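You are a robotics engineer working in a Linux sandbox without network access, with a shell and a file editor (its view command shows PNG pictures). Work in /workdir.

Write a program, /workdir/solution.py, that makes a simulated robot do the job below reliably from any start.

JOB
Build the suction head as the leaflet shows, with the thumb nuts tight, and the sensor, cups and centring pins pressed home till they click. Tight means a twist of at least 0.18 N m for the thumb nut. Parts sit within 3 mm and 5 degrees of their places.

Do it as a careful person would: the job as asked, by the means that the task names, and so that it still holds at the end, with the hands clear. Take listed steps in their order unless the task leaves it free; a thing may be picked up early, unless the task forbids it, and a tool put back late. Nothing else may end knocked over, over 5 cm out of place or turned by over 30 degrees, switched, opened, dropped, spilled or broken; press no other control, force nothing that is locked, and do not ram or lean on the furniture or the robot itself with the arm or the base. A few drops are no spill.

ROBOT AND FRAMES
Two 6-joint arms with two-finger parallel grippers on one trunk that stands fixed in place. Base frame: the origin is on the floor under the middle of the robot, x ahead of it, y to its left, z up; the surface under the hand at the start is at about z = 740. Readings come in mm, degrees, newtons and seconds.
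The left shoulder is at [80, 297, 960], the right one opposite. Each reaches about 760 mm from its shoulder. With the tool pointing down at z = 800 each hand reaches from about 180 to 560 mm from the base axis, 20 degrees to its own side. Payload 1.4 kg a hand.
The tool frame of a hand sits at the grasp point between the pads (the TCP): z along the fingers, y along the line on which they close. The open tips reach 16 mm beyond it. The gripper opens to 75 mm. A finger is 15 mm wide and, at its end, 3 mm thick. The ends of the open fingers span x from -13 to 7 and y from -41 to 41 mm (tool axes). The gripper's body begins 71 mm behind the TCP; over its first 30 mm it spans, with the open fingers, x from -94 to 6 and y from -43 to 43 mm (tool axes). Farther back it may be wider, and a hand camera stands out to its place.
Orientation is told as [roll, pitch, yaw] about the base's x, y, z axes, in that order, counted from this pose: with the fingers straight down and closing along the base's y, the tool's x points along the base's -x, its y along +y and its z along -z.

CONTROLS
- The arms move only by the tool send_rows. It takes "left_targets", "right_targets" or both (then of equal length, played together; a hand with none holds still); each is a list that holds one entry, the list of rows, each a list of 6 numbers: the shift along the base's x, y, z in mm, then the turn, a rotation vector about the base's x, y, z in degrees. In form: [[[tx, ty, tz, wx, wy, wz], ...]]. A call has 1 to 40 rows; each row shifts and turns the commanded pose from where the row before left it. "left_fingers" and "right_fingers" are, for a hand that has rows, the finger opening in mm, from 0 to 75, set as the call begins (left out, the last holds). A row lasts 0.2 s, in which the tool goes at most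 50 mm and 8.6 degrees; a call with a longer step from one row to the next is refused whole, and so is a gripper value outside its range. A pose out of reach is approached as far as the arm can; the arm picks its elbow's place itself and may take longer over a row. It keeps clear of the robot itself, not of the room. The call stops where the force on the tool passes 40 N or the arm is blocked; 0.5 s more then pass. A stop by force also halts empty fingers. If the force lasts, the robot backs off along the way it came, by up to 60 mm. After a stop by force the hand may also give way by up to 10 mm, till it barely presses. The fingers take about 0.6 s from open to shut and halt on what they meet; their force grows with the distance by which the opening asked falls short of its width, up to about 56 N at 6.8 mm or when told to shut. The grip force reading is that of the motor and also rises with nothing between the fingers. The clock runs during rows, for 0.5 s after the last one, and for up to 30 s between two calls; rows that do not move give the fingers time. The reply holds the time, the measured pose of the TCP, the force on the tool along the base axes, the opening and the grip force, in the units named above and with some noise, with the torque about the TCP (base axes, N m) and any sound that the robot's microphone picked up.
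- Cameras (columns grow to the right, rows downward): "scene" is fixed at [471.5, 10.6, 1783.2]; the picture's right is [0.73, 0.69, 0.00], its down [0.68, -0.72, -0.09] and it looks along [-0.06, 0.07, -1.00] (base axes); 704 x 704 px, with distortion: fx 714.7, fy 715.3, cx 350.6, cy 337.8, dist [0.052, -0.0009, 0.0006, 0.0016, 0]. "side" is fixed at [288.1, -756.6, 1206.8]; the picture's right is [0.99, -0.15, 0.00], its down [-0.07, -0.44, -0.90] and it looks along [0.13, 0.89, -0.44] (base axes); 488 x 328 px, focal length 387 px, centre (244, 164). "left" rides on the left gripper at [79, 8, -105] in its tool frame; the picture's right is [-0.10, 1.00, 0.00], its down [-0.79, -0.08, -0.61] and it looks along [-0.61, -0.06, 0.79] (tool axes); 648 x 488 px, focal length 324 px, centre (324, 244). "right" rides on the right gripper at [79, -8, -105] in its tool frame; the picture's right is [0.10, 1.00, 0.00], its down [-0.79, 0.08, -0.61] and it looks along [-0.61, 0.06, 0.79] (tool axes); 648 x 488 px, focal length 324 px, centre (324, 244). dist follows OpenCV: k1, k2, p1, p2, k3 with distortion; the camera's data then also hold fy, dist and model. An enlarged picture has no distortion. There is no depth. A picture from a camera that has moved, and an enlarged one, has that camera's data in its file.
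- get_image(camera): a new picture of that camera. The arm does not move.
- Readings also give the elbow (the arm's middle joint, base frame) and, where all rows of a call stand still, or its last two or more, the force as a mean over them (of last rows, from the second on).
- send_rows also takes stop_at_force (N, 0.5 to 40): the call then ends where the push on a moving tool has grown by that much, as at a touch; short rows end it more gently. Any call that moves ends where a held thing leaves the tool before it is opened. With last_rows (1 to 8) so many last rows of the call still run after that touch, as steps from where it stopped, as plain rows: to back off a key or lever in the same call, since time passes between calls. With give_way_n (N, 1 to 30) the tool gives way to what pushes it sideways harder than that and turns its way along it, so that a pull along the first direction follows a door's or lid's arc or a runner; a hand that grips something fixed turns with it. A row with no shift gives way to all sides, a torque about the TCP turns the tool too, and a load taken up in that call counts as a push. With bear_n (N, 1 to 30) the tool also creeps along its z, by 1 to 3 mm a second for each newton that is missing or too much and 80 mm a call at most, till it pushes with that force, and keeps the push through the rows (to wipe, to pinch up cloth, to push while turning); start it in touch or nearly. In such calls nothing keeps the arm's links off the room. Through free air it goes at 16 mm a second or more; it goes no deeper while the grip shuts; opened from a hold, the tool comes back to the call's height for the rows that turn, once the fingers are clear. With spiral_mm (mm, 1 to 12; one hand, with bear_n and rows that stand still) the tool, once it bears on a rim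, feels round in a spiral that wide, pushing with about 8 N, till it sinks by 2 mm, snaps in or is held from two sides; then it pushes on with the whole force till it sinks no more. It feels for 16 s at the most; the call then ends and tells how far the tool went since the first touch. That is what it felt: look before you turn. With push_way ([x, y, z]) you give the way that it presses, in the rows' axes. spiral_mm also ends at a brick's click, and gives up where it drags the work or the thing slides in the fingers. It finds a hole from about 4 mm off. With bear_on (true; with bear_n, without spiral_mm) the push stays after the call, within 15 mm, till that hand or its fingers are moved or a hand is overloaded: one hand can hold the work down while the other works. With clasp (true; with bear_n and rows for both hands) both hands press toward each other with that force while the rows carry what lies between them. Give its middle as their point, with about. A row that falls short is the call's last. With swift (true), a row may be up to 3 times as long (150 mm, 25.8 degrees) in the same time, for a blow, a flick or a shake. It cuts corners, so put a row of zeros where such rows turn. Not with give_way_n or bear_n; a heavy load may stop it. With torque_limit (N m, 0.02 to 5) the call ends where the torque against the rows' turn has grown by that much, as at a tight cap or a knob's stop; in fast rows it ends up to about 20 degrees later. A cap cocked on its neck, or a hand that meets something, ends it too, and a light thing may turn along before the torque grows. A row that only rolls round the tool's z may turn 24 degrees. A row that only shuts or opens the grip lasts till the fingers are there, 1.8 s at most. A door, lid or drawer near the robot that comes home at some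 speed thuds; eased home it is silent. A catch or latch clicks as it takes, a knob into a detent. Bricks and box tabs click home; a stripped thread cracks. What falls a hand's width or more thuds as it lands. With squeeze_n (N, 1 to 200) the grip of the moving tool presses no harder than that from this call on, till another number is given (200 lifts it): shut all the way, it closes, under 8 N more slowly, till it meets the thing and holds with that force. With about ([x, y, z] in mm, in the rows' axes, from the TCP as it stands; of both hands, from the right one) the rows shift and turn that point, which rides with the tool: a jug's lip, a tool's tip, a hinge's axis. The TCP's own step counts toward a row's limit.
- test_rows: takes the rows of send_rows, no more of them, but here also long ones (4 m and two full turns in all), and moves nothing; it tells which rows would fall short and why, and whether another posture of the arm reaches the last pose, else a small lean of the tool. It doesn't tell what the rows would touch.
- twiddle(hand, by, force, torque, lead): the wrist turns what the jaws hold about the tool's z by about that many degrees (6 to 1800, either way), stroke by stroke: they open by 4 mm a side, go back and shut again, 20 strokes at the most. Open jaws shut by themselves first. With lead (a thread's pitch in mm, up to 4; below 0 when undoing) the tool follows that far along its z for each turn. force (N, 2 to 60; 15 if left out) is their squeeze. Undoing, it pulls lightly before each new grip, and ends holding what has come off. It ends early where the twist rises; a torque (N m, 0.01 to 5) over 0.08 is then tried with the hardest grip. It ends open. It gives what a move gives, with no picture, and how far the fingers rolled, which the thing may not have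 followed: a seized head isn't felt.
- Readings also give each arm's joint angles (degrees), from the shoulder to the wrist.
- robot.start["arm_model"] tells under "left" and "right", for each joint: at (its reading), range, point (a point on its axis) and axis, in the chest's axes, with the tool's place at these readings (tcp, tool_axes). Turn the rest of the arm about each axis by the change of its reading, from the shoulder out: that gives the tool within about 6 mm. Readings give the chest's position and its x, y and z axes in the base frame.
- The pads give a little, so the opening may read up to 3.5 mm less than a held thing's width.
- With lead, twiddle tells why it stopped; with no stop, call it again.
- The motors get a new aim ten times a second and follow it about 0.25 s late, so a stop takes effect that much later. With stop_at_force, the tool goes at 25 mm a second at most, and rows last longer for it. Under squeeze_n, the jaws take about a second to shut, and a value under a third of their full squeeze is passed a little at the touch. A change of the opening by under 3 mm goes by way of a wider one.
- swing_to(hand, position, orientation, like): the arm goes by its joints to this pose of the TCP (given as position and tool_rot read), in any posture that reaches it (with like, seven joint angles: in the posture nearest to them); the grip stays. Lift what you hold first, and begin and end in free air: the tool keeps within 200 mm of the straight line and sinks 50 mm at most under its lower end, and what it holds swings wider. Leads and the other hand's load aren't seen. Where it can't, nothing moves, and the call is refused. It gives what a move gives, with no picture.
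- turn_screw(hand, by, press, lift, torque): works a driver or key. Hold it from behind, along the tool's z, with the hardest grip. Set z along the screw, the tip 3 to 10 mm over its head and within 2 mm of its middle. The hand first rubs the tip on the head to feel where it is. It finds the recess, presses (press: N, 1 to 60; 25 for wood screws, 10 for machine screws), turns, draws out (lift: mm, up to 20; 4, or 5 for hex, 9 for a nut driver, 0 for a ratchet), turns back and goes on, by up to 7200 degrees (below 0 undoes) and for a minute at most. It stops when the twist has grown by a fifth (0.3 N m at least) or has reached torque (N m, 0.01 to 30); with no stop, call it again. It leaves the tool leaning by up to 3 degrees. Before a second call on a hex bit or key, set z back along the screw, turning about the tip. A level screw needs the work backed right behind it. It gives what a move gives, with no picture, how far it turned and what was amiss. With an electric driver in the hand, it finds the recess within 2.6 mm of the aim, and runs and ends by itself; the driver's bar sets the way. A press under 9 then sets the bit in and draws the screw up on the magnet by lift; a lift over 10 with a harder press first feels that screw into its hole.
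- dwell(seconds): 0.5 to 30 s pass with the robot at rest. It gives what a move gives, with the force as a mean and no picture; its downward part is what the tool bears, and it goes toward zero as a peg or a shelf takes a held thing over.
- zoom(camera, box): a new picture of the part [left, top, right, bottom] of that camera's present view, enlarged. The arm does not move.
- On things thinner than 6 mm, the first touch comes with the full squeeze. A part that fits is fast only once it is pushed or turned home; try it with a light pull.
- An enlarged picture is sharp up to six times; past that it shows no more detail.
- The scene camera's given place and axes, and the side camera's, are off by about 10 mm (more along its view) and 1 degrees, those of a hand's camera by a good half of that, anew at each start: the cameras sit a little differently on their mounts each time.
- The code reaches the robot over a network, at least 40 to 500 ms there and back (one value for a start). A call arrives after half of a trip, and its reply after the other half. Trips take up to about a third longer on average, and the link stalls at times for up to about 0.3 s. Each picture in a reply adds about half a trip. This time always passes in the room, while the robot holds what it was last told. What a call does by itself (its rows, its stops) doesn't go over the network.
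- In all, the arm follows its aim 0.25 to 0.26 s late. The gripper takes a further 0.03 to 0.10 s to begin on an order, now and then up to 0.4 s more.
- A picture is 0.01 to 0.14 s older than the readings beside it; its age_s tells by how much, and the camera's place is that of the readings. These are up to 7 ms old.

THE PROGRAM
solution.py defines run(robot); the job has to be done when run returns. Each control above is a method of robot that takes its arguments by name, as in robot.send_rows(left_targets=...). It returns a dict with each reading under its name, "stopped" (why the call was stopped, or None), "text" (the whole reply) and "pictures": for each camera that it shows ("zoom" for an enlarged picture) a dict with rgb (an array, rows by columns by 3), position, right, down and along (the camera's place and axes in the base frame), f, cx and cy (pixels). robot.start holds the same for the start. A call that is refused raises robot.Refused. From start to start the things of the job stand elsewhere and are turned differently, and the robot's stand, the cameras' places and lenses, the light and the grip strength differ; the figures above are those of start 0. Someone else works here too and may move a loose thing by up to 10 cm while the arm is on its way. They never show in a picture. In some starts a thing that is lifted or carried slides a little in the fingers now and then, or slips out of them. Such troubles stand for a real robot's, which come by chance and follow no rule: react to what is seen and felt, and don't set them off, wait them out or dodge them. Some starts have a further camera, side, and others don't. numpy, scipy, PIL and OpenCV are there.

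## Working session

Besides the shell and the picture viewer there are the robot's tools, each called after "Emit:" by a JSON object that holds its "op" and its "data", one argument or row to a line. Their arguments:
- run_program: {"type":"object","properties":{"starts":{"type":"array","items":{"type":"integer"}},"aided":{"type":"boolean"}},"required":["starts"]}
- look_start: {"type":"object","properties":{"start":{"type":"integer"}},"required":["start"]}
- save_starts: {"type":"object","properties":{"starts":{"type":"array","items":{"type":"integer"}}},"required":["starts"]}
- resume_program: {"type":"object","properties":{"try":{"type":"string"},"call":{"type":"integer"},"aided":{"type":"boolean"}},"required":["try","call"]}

Start 0 reads:
time_s: 0.0
left_position: [298.0, 256.5, 962.4]
left_tool_rot: [-0.5, 0.1, 0.0]
left_wrist_force: [0.0, 0.5, 0.4]
left_ft_torque: [0.01, -0.01, 0.02]
left_opening: 74.9
left_grip_force: 0.0
left_joint angles: [8.5, 3.0, 0.0, 105.5, 71.4, 89.5, 8.5]
left_elbow: [93.9, 295.0, 1224.0]
right_position: [266.1, -63.1, 1012.6]
right_tool_rot: [-0.1, -0.4, 0.3]
right_wrist_force: [-0.1, -0.3, -0.4]
right_ft_torque: [-0.04, 0.01, 0.04]
right_opening: 74.9
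right_grip_force: 0.1
right_joint angles: [43.6, 16.4, 0.0, 78.2, 85.1, 90.4, 43.3]
right_elbow: [128.1, -235.1, 1213.0]
chest position: [0.0, 0.0, 959.8]
chest axes: [[1.0, 0.0, 0.0], [0.0, 1.0, 0.0], [0.0, 0.0, 1.0]]
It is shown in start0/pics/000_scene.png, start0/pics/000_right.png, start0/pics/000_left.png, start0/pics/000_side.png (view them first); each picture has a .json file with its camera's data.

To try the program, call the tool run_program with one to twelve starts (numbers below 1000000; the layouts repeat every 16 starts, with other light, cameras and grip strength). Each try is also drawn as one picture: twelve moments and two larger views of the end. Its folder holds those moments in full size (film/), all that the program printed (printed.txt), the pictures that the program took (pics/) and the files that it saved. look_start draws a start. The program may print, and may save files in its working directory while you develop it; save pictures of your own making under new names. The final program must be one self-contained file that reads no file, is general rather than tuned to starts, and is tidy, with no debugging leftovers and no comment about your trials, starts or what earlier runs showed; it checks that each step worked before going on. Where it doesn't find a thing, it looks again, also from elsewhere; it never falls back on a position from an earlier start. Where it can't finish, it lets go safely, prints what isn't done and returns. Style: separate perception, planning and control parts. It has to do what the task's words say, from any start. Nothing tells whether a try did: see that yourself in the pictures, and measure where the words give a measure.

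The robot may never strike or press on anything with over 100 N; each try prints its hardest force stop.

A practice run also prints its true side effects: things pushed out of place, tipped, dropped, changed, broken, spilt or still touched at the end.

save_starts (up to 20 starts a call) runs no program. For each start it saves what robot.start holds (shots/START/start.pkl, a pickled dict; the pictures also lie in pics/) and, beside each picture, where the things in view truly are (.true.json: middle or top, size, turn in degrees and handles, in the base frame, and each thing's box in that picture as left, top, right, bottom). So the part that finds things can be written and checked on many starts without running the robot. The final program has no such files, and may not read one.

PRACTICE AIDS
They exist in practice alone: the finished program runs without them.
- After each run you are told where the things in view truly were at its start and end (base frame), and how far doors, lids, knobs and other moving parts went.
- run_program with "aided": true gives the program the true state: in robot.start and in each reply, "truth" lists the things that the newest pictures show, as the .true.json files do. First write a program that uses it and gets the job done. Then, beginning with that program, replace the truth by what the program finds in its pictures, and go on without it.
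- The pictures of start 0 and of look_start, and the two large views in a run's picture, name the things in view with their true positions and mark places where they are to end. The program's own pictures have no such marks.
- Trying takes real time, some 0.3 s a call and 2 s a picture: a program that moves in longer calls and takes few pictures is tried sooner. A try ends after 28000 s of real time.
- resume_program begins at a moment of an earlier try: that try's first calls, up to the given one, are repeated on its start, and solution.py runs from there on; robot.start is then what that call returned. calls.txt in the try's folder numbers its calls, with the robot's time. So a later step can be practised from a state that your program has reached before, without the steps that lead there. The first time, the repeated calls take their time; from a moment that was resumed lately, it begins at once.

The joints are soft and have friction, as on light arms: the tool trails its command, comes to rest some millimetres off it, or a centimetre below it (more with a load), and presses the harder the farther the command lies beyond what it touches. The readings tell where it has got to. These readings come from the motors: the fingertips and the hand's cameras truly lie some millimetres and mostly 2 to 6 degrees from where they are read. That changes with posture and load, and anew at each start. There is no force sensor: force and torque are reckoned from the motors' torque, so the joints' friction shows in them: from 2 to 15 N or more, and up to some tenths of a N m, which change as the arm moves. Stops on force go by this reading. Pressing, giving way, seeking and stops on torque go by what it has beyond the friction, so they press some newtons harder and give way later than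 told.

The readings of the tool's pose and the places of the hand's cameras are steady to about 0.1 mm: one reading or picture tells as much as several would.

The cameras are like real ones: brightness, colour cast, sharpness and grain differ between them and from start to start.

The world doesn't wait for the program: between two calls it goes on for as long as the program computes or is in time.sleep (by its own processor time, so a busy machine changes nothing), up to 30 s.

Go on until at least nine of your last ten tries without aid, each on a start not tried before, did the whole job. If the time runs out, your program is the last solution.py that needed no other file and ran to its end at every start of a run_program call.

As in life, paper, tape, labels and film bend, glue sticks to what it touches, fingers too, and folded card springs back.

```bash
cd /workdir && ls -laR . | head -50 && cat start0/pics/*.json && nproc && free -g && python3 -V
```

```text
.:
total 16
drwxr-xr-x  4 agent agent 4096 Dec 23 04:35 .
drwxr-xr-x 22 root  root  4096 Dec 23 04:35 ..
drwxr-xr-x  2 agent agent 4096 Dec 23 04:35 pics
drwxr-xr-x  3 agent agent 4096 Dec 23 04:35 start0

./pics:
total 8
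drwxr-xr-x 2 agent agent 4096 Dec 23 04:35 .
drwxr-xr-x 4 agent agent 4096 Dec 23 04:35 ..

./start0:
total 12
drwxr-xr-x 3 agent agent 4096 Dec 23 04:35 .
drwxr-xr-x 4 agent agent 4096 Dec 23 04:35 ..
drwxr-xr-x 2 agent agent 4096 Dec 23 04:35 pics

./start0/pics:
total 1756
drwxr-xr-x 2 agent agent   4096 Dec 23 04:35 .
drwxr-xr-x 3 agent agent   4096 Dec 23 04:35 ..
-rw-r--r-- 1 agent agent    197 Jan  1  1970 000_left.json
-rw-r--r-- 1 agent agent 464515 Jan  1  1970 000_left.png
-rw-r--r-- 1 agent agent    196 Jan  1  1970 000_right.json
-rw-r--r-- 1 agent agent 388118 Jan  1  1970 000_right.png
-rw-r--r-- 1 agent agent    271 Jan  1  1970 000_scene.json
-rw-r--r-- 1 agent agent 646944 Jan  1  1970 000_scene.png
-rw-r--r-- 1 agent agent    197 Jan  1  1970 000_side.json
-rw-r--r-- 1 agent agent 268460 Jan  1  1970 000_side.png
{"position": [219.3, 264.7, 1067.4], "right": [0.0967, 0.9953, -0.0086], "down": [0.788, -0.0714, 0.6115], "along": [0.6081, -0.0659, -0.7912], "f": 323.8, "cx": 324.0, "cy": 244.0, "age_s": 0.044}{"position": [186.5, -70.9, 1116.3], "right": [-0.1038, 0.9946, -0.0025], "down": [0.7824, 0.0832, 0.6172], "along": [0.614, 0.0621, -0.7868], "f": 323.8, "cx": 324.0, "cy": 244.0, "age_s": 0.024}{"position": [471.5, 10.6, 1783.2], "right": [0.7269, 0.6868, 0.0], "down": [0.6838, -0.7237, -0.0924], "along": [-0.0635, 0.0672, -0.9957], "f": 714.7, "cx": 350.6, "cy": 337.8, "fy": 715.3, "dist": [0.052, -0.0009, 0.0006, 0.0016, 0], "model": "radial", "age_s": 0.064}{"position": [288.1, -756.6, 1206.8], "right": [0.9888, -0.1495, 0.0], "down": [-0.0661, -0.4373, -0.8969], "along": [0.1341, 0.8868, -0.4423], "f": 387.1, "cx": 244.0, "cy": 164.0, "age_s": 0.069}2
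               total        used        free      shared  buff/cache   available
Mem:               3           0           3           0           0           3
Swap:              0           0           0
Python 3.13.15
```

View /workdir/start0/pics/000_scene.png

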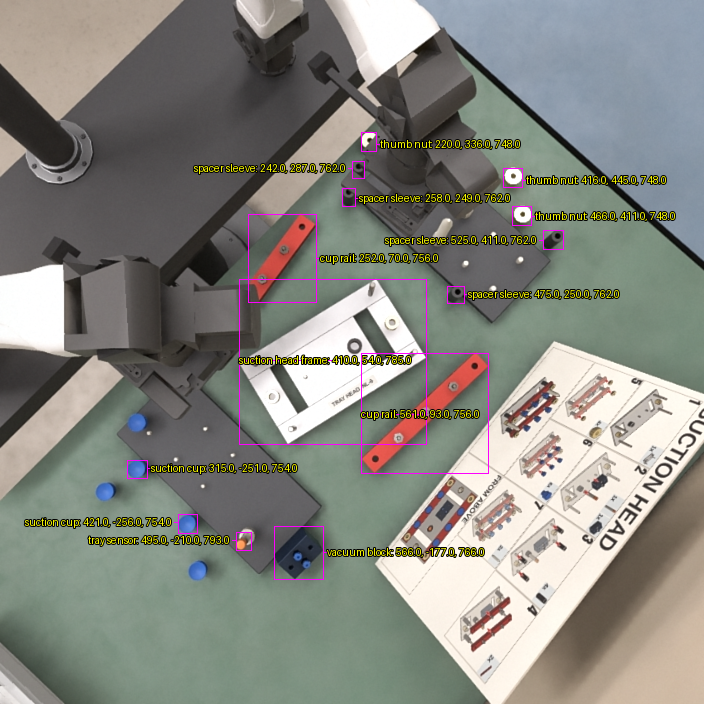

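View /workdir/start0/pics/000_right.png

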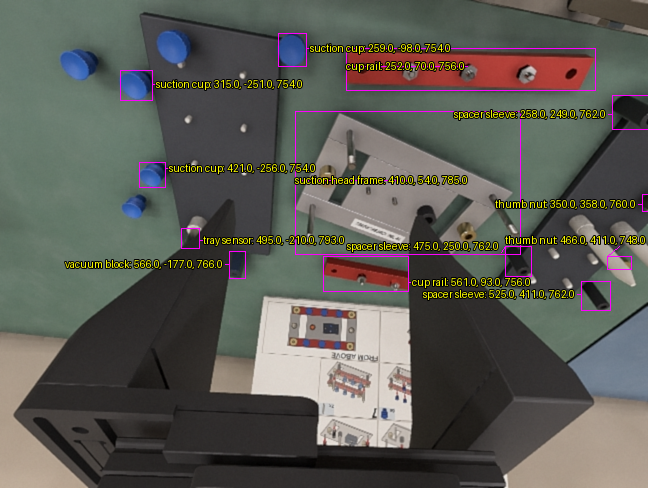

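View /workdir/start0/pics/000_left.png

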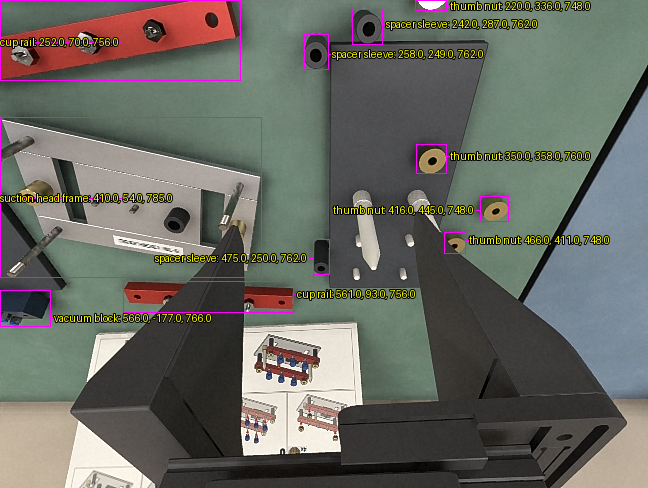

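View /workdir/start0/pics/000_side.png

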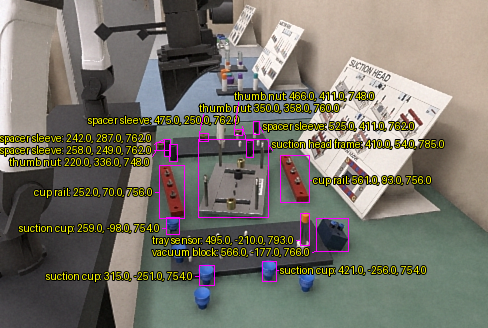

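Emit:
{"op": "save_starts", "data": {
  "starts": [0,1,2,3,4,5,6,7,8,9,10,11,12,13,14,15]
}}

```text
shots/0: start.pkl, pics/000_scene.true.json, pics/000_right.true.json, pics/000_left.true.json, pics/000_side.true.json
shots/1: start.pkl, pics/000_scene.true.json, pics/000_right.true.json, pics/000_left.true.json, pics/000_side.true.json
shots/2: start.pkl, pics/000_scene.true.json, pics/000_right.true.json, pics/000_left.true.json, pics/000_side.true.json
shots/3: start.pkl, pics/000_scene.true.json, pics/000_right.true.json, pics/000_left.true.json, pics/000_side.true.json
shots/4: start.pkl, pics/000_scene.true.json, pics/000_right.true.json, pics/000_left.true.json, pics/000_side.true.json
shots/5: start.pkl, pics/000_scene.true.json, pics/000_right.true.json, pics/000_left.true.json, pics/000_side.true.json
shots/6: start.pkl, pics/000_scene.true.json, pics/000_right.true.json, pics/000_left.true.json, pics/000_side.true.json
shots/7: start.pkl, pics/000_scene.true.json, pics/000_right.true.json, pics/000_left.true.json, pics/000_side.true.json
shots/8: start.pkl, pics/000_scene.true.json, pics/000_right.true.json, pics/000_left.true.json, pics/000_side.true.json
shots/9: start.pkl, pics/000_scene.true.json, pics/000_right.true.json, pics/000_left.true.json, pics/000_side.true.json
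shots/10: start.pkl, pics/000_scene.true.json, pics/000_right.true.json, pics/000_left.true.json, pics/000_side.true.json
shots/11: start.pkl, pics/000_scene.true.json, pics/000_right.true.json, pics/000_left.true.json, pics/000_side.true.json
shots/12: start.pkl, pics/000_scene.true.json, pics/000_right.true.json, pics/000_left.true.json, pics/000_side.true.json
shots/13: start.pkl, pics/000_scene.true.json, pics/000_right.true.json, pics/000_left.true.json, pics/000_side.true.json
shots/14: start.pkl, pics/000_scene.true.json, pics/000_right.true.json, pics/000_left.true.json, pics/000_side.true.json
shots/15: start.pkl, pics/000_scene.true.json, pics/000_right.true.json, pics/000_left.true.json, pics/000_side.true.json
```

```bash
cd /workdir && cat > solution.py <<'EOF'
import numpy as np, pickle
from PIL import Image
def run(robot):
    s = robot.start
    print({k: (v if k not in ('pictures',) else list(v)) for k, v in s.items()})
    print([a for a in dir(robot) if not a.startswith('_')])
    for i, box in enumerate([[370,330,704,704],[530,335,704,509],[470,400,650,580],[370,450,550,630],[420,540,584,704],[230,265,440,475]]):
        r = robot.zoom(camera='scene', box=box)
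        print(r['text'])
        p = r['pictures']['zoom']
        print({k: (v if k != 'rgb' else v.shape) for k, v in p.items()})
    r = robot.zoom(camera='side', box=[290,50,460,220])
    r = robot.zoom(camera='side', box=[150,110,360,310])
EOF
```

```text
(no output)
```

Emit:
{"op": "run_program", "data": {
  "starts": [0],
  "aided": true
}}

```text
start 0: the program ran to its end; ended at 3 s after 8 calls; force stops 0; side effects: none; picture: runs/002_start0/film.png
truly, at the start (base frame, mm): suction head frame middle [410.0, 54.0, 785.0], turned 75.0 degrees; vacuum block middle [566.0, -177.0, 766.0], turned 88.0 degrees; spacer sleeve middle [525.0, 411.0, 762.0], turned -169.0 degrees; spacer sleeve middle [258.0, 249.0, 762.0], turned 111.0 degrees; spacer sleeve middle [475.0, 250.0, 762.0], turned 10.0 degrees; spacer sleeve middle [242.0, 287.0, 762.0], turned -161.0 degrees; cup rail middle [252.0, 70.0, 756.0], turned -82.0 degrees; cup rail middle [561.0, 93.0, 756.0], turned 86.0 degrees; tray sensor middle [495.0, -210.0, 793.0], turned 90.0 degrees; thumb nut middle [416.0, 445.0, 748.0], turned -91.0 degrees; thumb nut middle [350.0, 358.0, 760.0], turned 170.0 degrees; thumb nut middle [220.0, 336.0, 748.0], turned -50.0 degrees; thumb nut middle [466.0, 411.0, 748.0], turned -88.0 degrees; suction cup middle [421.0, -256.0, 754.0], turned -15.0 degrees; suction cup middle [315.0, -251.0, 754.0], turned 164.0 degrees; suction cup middle [259.0, -98.0, 754.0], turned 109.0 degrees
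truly, at the end (base frame, mm): suction head frame middle [410.0, 54.0, 785.0], turned 75.0 degrees; vacuum block middle [566.0, -177.0, 766.0], turned 88.0 degrees; spacer sleeve middle [525.0, 411.0, 762.0], turned -169.0 degrees; spacer sleeve middle [258.0, 249.0, 762.0], turned 111.0 degrees; spacer sleeve middle [475.0, 250.0, 762.0], turned 10.0 degrees; spacer sleeve middle [242.0, 287.0, 762.0], turned -161.0 degrees; cup rail middle [252.0, 70.0, 756.0], turned -82.0 degrees; cup rail middle [561.0, 93.0, 756.0], turned 86.0 degrees; tray sensor middle [495.0, -210.0, 793.0], turned 90.0 degrees; thumb nut middle [416.0, 445.0, 748.0], turned -91.0 degrees; thumb nut middle [350.0, 358.0, 760.0], turned 170.0 degrees; thumb nut middle [220.0, 336.0, 748.0], turned -50.0 degrees; thumb nut middle [466.0, 411.0, 748.0], turned -88.0 degrees; suction cup middle [421.0, -256.0, 754.0], turned -15.0 degrees; suction cup middle [315.0, -251.0, 754.0], turned 164.0 degrees; suction cup middle [259.0, -98.0, 754.0], turned 109.0 degrees
.43, 0.0, 78.21, 85.14, 90.36, 43.33], 'range': [[-148.0, 173.0], [-88.0, 118.0], [0.0, 0.0], [2.0, 175.0], [-88.0, 88.0], [2.0, 178.0], [-118.0, 118.0]], 'point': [[60.0, -300.0, -40.9], [74.5, -286.2, 0.0], [74.5, -286.2, 0.0], [128.5, -234.7, 253.2], [308.7, -62.8, 293.2], [337.5, -35.3, 219.4], [309.2, -62.7, 183.9]], 'axis': [[0.0, 0.0, 1.0], [-0.6901, 0.7237, 0.0], [0.0, 0.0, 0.0], [-0.6901, 0.7237, 0.0], [-0.6901, 0.7237, 0.0], [-0.7237, -0.6901, -0.004], [0.0073, -0.0018, -1.0]], 'slides': [False, False, False, False, False, False, False], 'tcp': [266.2, -63.1, 52.6], 'tool_axes': [[-1.0, -0.0053, -0.0073], [-0.0053, 1.0, -0.0019], [0.0073, -0.0018, -1.0]]}}}
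['Refused', 'start']
1.91 times; it has an f, cx and cy of its own
{'position': array([ 471.5,   10.6, 1783.2]), 'right': array([0.7269, 0.6868, 0.    ]), 'down': array([ 0.6838, -0.7237, -0.0924]), 'along': array([-0.0635,  0.0672, -0.9957]), 'f': 1365.4, 'cx': 10.0, 'cy': 14.7, 'age_s': 0.058, 'rgb': (704, 704, 3)}
4.08 times; it has an f, cx and cy of its own
{'position': array([ 471.5,   10.6, 1783.2]), 'right': array([0.7269, 0.6868, 0.    ]), 'down': array([ 0.6838, -0.7237, -0.0924]), 'along': array([-0.0635,  0.0672, -0.9957]), 'f': 2913.7, 'cx': -720.7, 'cy': 11.7, 'age_s': 0.064, 'rgb': (704, 704, 3)}
3.94 times; it has an f, cx and cy of its own
{'position': array([ 471.5,   10.6, 1783.2]), 'right': array([0.7269, 0.6868, 0.    ]), 'down': array([ 0.6838, -0.7237, -0.0924]), 'along': array([-0.0635,  0.0672, -0.9957]), 'f': 2818.1, 'cx': -464.9, 'cy': -242.3, 'age_s': 0.081, 'rgb': (704, 704, 3)}
3.93 times; it has an f, cx and cy of its own
{'position': array([ 471.5,   10.6, 1783.2]), 'right': array([0.7269, 0.6868, 0.    ]), 'down': array([ 0.6838, -0.7237, -0.0924]), 'along': array([-0.0635,  0.0672, -0.9957]), 'f': 2811.6, 'cx': -75.1, 'cy': -436.0, 'age_s': 0.088, 'rgb': (704, 704, 3)}
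4.33 times; it has an f, cx and cy of its own
{'position': array([ 471.5,   10.6, 1783.2]), 'right': array([0.7269, 0.6868, 0.    ]), 'down': array([ 0.6838, -0.7237, -0.0924]), 'along': array([-0.0635,  0.0672, -0.9957]), 'f': 3094.2, 'cx': -294.9, 'cy': -861.0, 'age_s': 0.085, 'rgb': (704, 704, 3)}
3.36 times; it has an f, cx and cy of its own
{'position': array([ 471.5,   10.6, 1783.2]), 'right': array([0.7269, 0.6868, 0.    ]), 'down': array([ 0.6838, -0.7237, -0.0924]), 'along': array([-0.0635,  0.0672, -0.9957]), 'f': 2398.9, 'cx': 404.4, 'cy': 244.4, 'age_s': 0.102, 'rgb': (704, 704, 3)}
```

```bash
cd /workdir && ls -R runs | head -60; cat runs/002_start0/printed.txt | head -c 9000; echo; cat shots/0/pics/000_scene.true.json
```

```text
runs:
002_start0

runs/002_start0:
calls.txt
film
film.png
pics
printed.txt
solution.py

runs/002_start0/film:
00_0s.png
01_0s.png
02_0s.png
03_0s.png
04_0s.png
05_0s.png
06_3s.png
07_3s.png
08_3s.png
09_3s.png
10_3s.png
11_3s.png

runs/002_start0/pics:
000_left.json
000_left.png
000_right.json
000_right.png
000_scene.json
000_scene.png
000_side.json
000_side.png
001_zoom.json
001_zoom.png
002_zoom.json
002_zoom.png
003_zoom.json
003_zoom.png
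004_zoom.json
004_zoom.png
005_zoom.json
005_zoom.png
006_zoom.json
006_zoom.png
007_zoom.json
007_zoom.png
008_zoom.json
008_zoom.png
{'stopped': None, 'text': 'time_s: 0.0\nleft_position: [298.0, 256.5, 962.4]\nleft_tool_rot: [-0.5, 0.1, 0.0]\nleft_wrist_force: [0.0, 0.5, 0.4]\nleft_ft_torque: [0.01, -0.01, 0.02]\nleft_opening: 74.9\nleft_grip_force: 0.0\nleft_joint angles: [8.5, 3.0, 0.0, 105.5, 71.4, 89.5, 8.5]\nleft_elbow: [93.9, 295.0, 1224.0]\nright_position: [266.1, -63.1, 1012.6]\nright_tool_rot: [-0.1, -0.4, 0.3]\nright_wrist_force: [-0.1, -0.3, -0.4]\nright_ft_torque: [-0.04, 0.01, 0.04]\nright_opening: 74.9\nright_grip_force: 0.1\nright_joint angles: [43.6, 16.4, 0.0, 78.2, 85.1, 90.4, 43.3]\nright_elbow: [128.1, -235.1, 1213.0]\nchest position: [0.0, 0.0, 959.8]\nchest axes: [[1.0, 0.0, 0.0], [0.0, 1.0, 0.0], [0.0, 0.0, 1.0]]', 'time_s': 0.0, 'left_position': [298.0, 256.5, 962.4], 'left_tool_rot': [-0.5, 0.1, 0.0], 'left_wrist_force': [0.0, 0.5, 0.4], 'left_ft_torque': [0.01, -0.01, 0.02], 'left_opening': 74.9, 'left_grip_force': 0.0, 'left_joint angles': [8.5, 3.0, 0.0, 105.5, 71.4, 89.5, 8.5], 'left_elbow': [93.9, 295.0, 1224.0], 'right_position': [266.1, -63.1, 1012.6], 'right_tool_rot': [-0.1, -0.4, 0.3], 'right_wrist_force': [-0.1, -0.3, -0.4], 'right_ft_torque': [-0.04, 0.01, 0.04], 'right_opening': 74.9, 'right_grip_force': 0.1, 'right_joint angles': [43.6, 16.4, 0.0, 78.2, 85.1, 90.4, 43.3], 'right_elbow': [128.1, -235.1, 1213.0], 'chest position': [0.0, 0.0, 959.8], 'chest axes': [[1.0, 0.0, 0.0], [0.0, 1.0, 0.0], [0.0, 0.0, 1.0]], 'truth': [{'name': 'suction head frame', 'centre': [410.0, 54.0, 785.0], 'size': [240.0, 140.0, 90.0], 'yaw': 75.0, 'tilt': 0, 'foot_top_z': [740.0, 830.0]}, {'name': 'vacuum block', 'centre': [566.0, -177.0, 766.0], 'size':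 [56.0, 36.0, 41.0], 'yaw': 88.0, 'tilt': 23, 'foot_top_z': [740.0, 792.0]}, {'name': 'spacer sleeve', 'centre': [525.0, 411.0, 762.0], 'size': [18.0, 18.0, 45.0], 'yaw': -169.0, 'tilt': 0, 'foot_top_z': [740.0, 785.0]}, {'name': 'spacer sleeve', 'centre': [258.0, 249.0, 762.0], 'size': [18.0, 18.0, 45.0], 'yaw': 111.0, 'tilt': 0, 'foot_top_z': [740.0, 785.0]}, {'name': 'spacer sleeve', 'centre': [475.0, 250.0, 762.0], 'size': [18.0, 18.0, 45.0], 'yaw': 10.0, 'tilt': 0, 'foot_top_z': [740.0, 785.0]}, {'name': 'spacer sleeve', 'centre': [242.0, 287.0, 762.0], 'size': [18.0, 18.0, 45.0], 'yaw': -161.0, 'tilt': 0, 'foot_top_z': [740.0, 785.0]}, {'name': 'cup rail', 'centre': [252.0, 70.0, 756.0], 'size': [230.0, 28.0, 33.0], 'yaw': -82.0, 'tilt': 0, 'foot_top_z': [740.0, 773.0]}, {'name': 'cup rail', 'centre': [561.0, 93.0, 756.0], 'size': [230.0, 28.0, 33.0], 'yaw': 86.0, 'tilt': 0, 'foot_top_z': [740.0, 773.0]}, {'name': 'tray sensor', 'centre': [495.0, -210.0, 793.0], 'size': [12.0, 12.0, 82.0], 'yaw': 90.0, 'tilt': 0, 'foot_top_z': [752.0, 834.0]}, {'name': 'thumb nut', 'centre': [416.0, 445.0, 748.0], 'size': [26.0, 26.0, 17.0], 'yaw': -91.0, 'tilt': 0, 'foot_top_z': [740.0, 757.0]}, {'name': 'thumb nut', 'centre': [350.0, 358.0, 760.0], 'size': [26.0, 26.0, 17.0], 'yaw': 170.0, 'tilt': 0, 'foot_top_z': [752.0, 769.0]}, {'name': 'thumb nut', 'centre': [220.0, 336.0, 748.0], 'size': [26.0, 26.0, 17.0], 'yaw': -50.0, 'tilt': 0, 'foot_top_z': [740.0, 757.0]}, {'name': 'thumb nut', 'centre': [466.0, 411.0, 748.0], 'size': [26.0, 26.0, 17.0], 'yaw': -88.0, 'tilt': 0, 'foot_top_z': [740.0, 757.0]}, {'name': 'suction cup', 'centre': [421.0, -256.0, 754.0], 'size': [24.0, 24.0, 28.0], 'yaw': -15.0, 'tilt': 0, 'foot_top_z': [740.0, 768.0]}, {'name': 'suction cup', 'centre': [315.0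, -251.0, 754.0], 'size': [24.0, 24.0, 28.0], 'yaw': 164.0, 'tilt': 0, 'foot_top_z': [740.0, 768.0]}, {'name': 'suction cup', 'centre': [259.0, -98.0, 754.0], 'size': [24.0, 24.0, 28.0], 'yaw': 109.0, 'tilt': 0, 'foot_top_z': [740.0, 768.0]}], 'pictures': ['scene', 'right', 'left', 'side'], 'arm_model': {'left': {'at': [8.51, 3.05, 0.0, 105.48, 71.45, 89.5, 8.5], 'range': [[-148.0, 173.0], [-88.0, 118.0], [0.0, 0.0], [2.0, 175.0], [-88.0, 88.0], [2.0, 178.0], [-118.0, 118.0]], 'point': [[60.0, 300.0, -40.9], [79.8, 297.0, 0.0], [79.8, 297.0, 0.0], [93.7, 294.9, 263.6], [342.3, 257.8, 242.6], [381.4, 251.9, 168.7], [342.3, 257.5, 133.3]], 'axis': [[0.0, 0.0, -1.0], [0.1479, 0.989, 0.0], [0.0, 0.0, 0.0], [0.1479, 0.989, 0.0], [0.1479, 0.989, 0.0], [0.989, -0.1479, 0.0004], [0.0009, 0.0086, 1.0]], 'slides': [False, False, False, False, False, False, False], 'tcp': [298.1, 256.3, 2.4], 'tool_axes': [[-1.0, 0.0001, 0.0009], [0.0001, 1.0, -0.0086], [-0.0009, -0.0086, -1.0]]}, 'right': {'at': [43.64, 16.43, 0.0, 78.21, 85.14, 90.36, 43.33], 'range': [[-148.0, 173.0], [-88.0, 118.0], [0.0, 0.0], [2.0, 175.0], [-88.0, 88.0], [2.0, 178.0], [-118.0, 118.0]], 'point': [[60.0, -300.0, -40.9], [74.5, -286.2, 0.0], [74.5, -286.2, 0.0], [128.5, -234.7, 253.2], [308.7, -62.8, 293.2], [337.5, -35.3, 219.4], [309.2, -62.7, 183.9]], 'axis': [[0.0, 0.0, 1.0], [-0.6901, 0.7237, 0.0], [0.0, 0.0, 0.0], [-0.6901, 0.7237, 0.0], [-0.6901, 0.7237, 0.0], [-0.7237, -0.6901, -0.004], [0.0073, -0.0018, -1.0]], 'slides': [False, False, False, False, False, False, False], 'tcp': [266.2, -63.1, 52.6], 'tool_axes': [[-1.0, -0.0053, -0.0073], [-0.0053, 1.0, -0.0019], [0.0073, -0.0018, -1.0]]}}}
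['Refused', 'start']
1.91 times; it has an f, cx and cy of its own
{'position': array([ 471.5,   10.6, 1783.2]), 'right': array([0.7269, 0.6868, 0.    ]), 'down': array([ 0.6838, -0.7237, -0.0924]), 'along': array([-0.0635,  0.0672, -0.9957]), 'f': 1365.4, 'cx': 10.0, 'cy': 14.7, 'age_s': 0.058, 'rgb': (704, 704, 3)}
4.08 times; it has an f, cx and cy of its own
{'position': array([ 471.5,   10.6, 1783.2]), 'right': array([0.7269, 0.6868, 0.    ]), 'down': array([ 0.6838, -0.7237, -0.0924]), 'along': array([-0.0635,  0.0672, -0.9957]), 'f': 2913.7, 'cx': -720.7, 'cy': 11.7, 'age_s': 0.064, 'rgb': (704, 704, 3)}
3.94 times; it has an f, cx and cy of its own
{'position': array([ 471.5,   10.6, 1783.2]), 'right': array([0.7269, 0.6868, 0.    ]), 'down': array([ 0.6838, -0.7237, -0.0924]), 'along': array([-0.0635,  0.0672, -0.9957]), 'f': 2818.1, 'cx': -464.9, 'cy': -242.3, 'age_s': 0.081, 'rgb': (704, 704, 3)}
3.93 times; it has an f, cx and cy of its own
{'position': array([ 471.5,   10.6, 1783.2]), 'right': array([0.7269, 0.6868, 0.    ]), 'down': array([ 0.6838, -0.7237, -0.0924]), 'along': array([-0.0635,  0.0672, -0.9957]), 'f': 2811.6, 'cx': -75.1, 'cy': -436.0, 'age_s': 0.088, 'rgb': (704, 704, 3)}
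4.33 times; it has an f, cx and cy of its own
{'position': array([ 471.5,   10.6, 1783.2]), 'right': array([0.7269, 0.6868, 0.    ]), 'down': array([ 0.6838, -0.7237, -0.0924]), 'along': array([-0.0635,  0.0672, -0.9957]), 'f': 3094.2, 'cx': -294.9, 'cy': -861.0, 'age_s': 0.085, 'rgb': (704, 704, 3)}
3.36 times; it has an f, cx and cy of its own
{'position': array([ 471.5,   10.6, 1783.2]), 'right': array([0.7269, 0.6868, 0.    ]), 'down': array([ 0.6838, -0.7237, -0.0924]), 'along': array([-0.0635,  0.0672, -0.9957]), 'f': 2398.9, 'cx': 404.4, 'cy': 244.4, 'age_s': 0.102, 'rgb': (704, 704, 3)}

{"time_s": 0.0, "things": [{"name": "suction head frame", "centre": [410.0, 54.0, 785.0], "size": [240.0, 140.0, 90.0], "yaw": 75.0, "tilt": 0, "foot_top_z": [740.0, 830.0], "box": [239, 279, 426, 444]}, {"name": "vacuum block", "centre": [566.0, -177.0, 766.0], "size": [56.0, 36.0, 41.0], "yaw": 88.0, "tilt": 23, "foot_top_z": [740.0, 792.0], "box": [274, 526, 323, 579]}, {"name": "spacer sleeve", "centre": [525.0, 411.0, 762.0], "size": [18.0, 18.0, 45.0], "yaw": -169.0, "tilt": 0, "foot_top_z": [740.0, 785.0], "box": [543, 230, 563, 249]}, {"name": "spacer sleeve", "centre": [258.0, 249.0, 762.0], "size": [18.0, 18.0, 45.0], "yaw": 111.0, "tilt": 0, "foot_top_z": [740.0, 785.0], "box": [342, 188, 355, 206]}, {"name": "spacer sleeve", "centre": [475.0, 250.0, 762.0], "size": [18.0, 18.0, 45.0], "yaw": 10.0, "tilt": 0, "foot_top_z": [740.0, 785.0], "box": [447, 286, 464, 303]}, {"name": "spacer sleeve", "centre": [242.0, 287.0, 762.0], "size": [18.0, 18.0, 45.0], "yaw": -161.0, "tilt": 0, "foot_top_z": [740.0, 785.0], "box": [352, 161, 364, 178]}, {"name": "cup rail", "centre": [252.0, 70.0, 756.0], "size": [230.0, 28.0, 33.0], "yaw": -82.0, "tilt": 0, "foot_top_z": [740.0, 773.0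], "box": [248, 214, 316, 302]}, {"name": "cup rail", "centre": [561.0, 93.0, 756.0], "size": [230.0, 28.0, 33.0], "yaw": 86.0, "tilt": 0, "foot_top_z": [740.0, 773.0], "box": [361, 353, 488, 473]}, {"name": "tray sensor", "centre": [495.0, -210.0, 793.0], "size": [12.0, 12.0, 82.0], "yaw": 90.0, "tilt": 0, "foot_top_z": [752.0, 834.0], "box": [236, 532, 251, 550]}, {"name": "thumb nut", "centre": [416.0, 445.0, 748.0], "size": [26.0, 26.0, 17.0], "yaw": -91.0, "tilt": 0, "foot_top_z": [740.0, 757.0], "box": [503, 168, 522, 187]}, {"name": "thumb nut", "centre": [350.0, 358.0, 760.0], "size": [26.0, 26.0, 17.0], "yaw": 170.0, "tilt": 0, "foot_top_z": [752.0, 769.0]}, {"name": "thumb nut", "centre": [220.0, 336.0, 748.0], "size": [26.0, 26.0, 17.0], "yaw": -50.0, "tilt": 0, "foot_top_z": [740.0, 757.0], "box": [361, 132, 376, 151]}, {"name": "thumb nut", "centre": [466.0, 411.0, 748.0], "size": [26.0, 26.0, 17.0], "yaw": -88.0, "tilt": 0, "foot_top_z": [740.0, 757.0], "box": [512, 206, 531, 225]}, {"name": "suction cup", "centre": [421.0, -256.0, 754.0], "size": [24.0, 24.0, 28.0], "yaw": -15.0, "tilt": 0, "foot_top_z": [740.0, 768.0], "box": [178, 514, 197, 533]}, {"name": "suction cup", "centre": [315.0, -251.0, 754.0], "size": [24.0, 24.0, 28.0], "yaw": 164.0, "tilt": 0, "foot_top_z": [740.0, 768.0], "box": [127, 460, 147, 478]}, {"name": "suction cup", "centre": [259.0, -98.0, 754.0], "size": [24.0, 24.0, 28.0], "yaw": 109.0, "tilt": 0, "foot_top_z": [740.0, 768.0]}]}
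```

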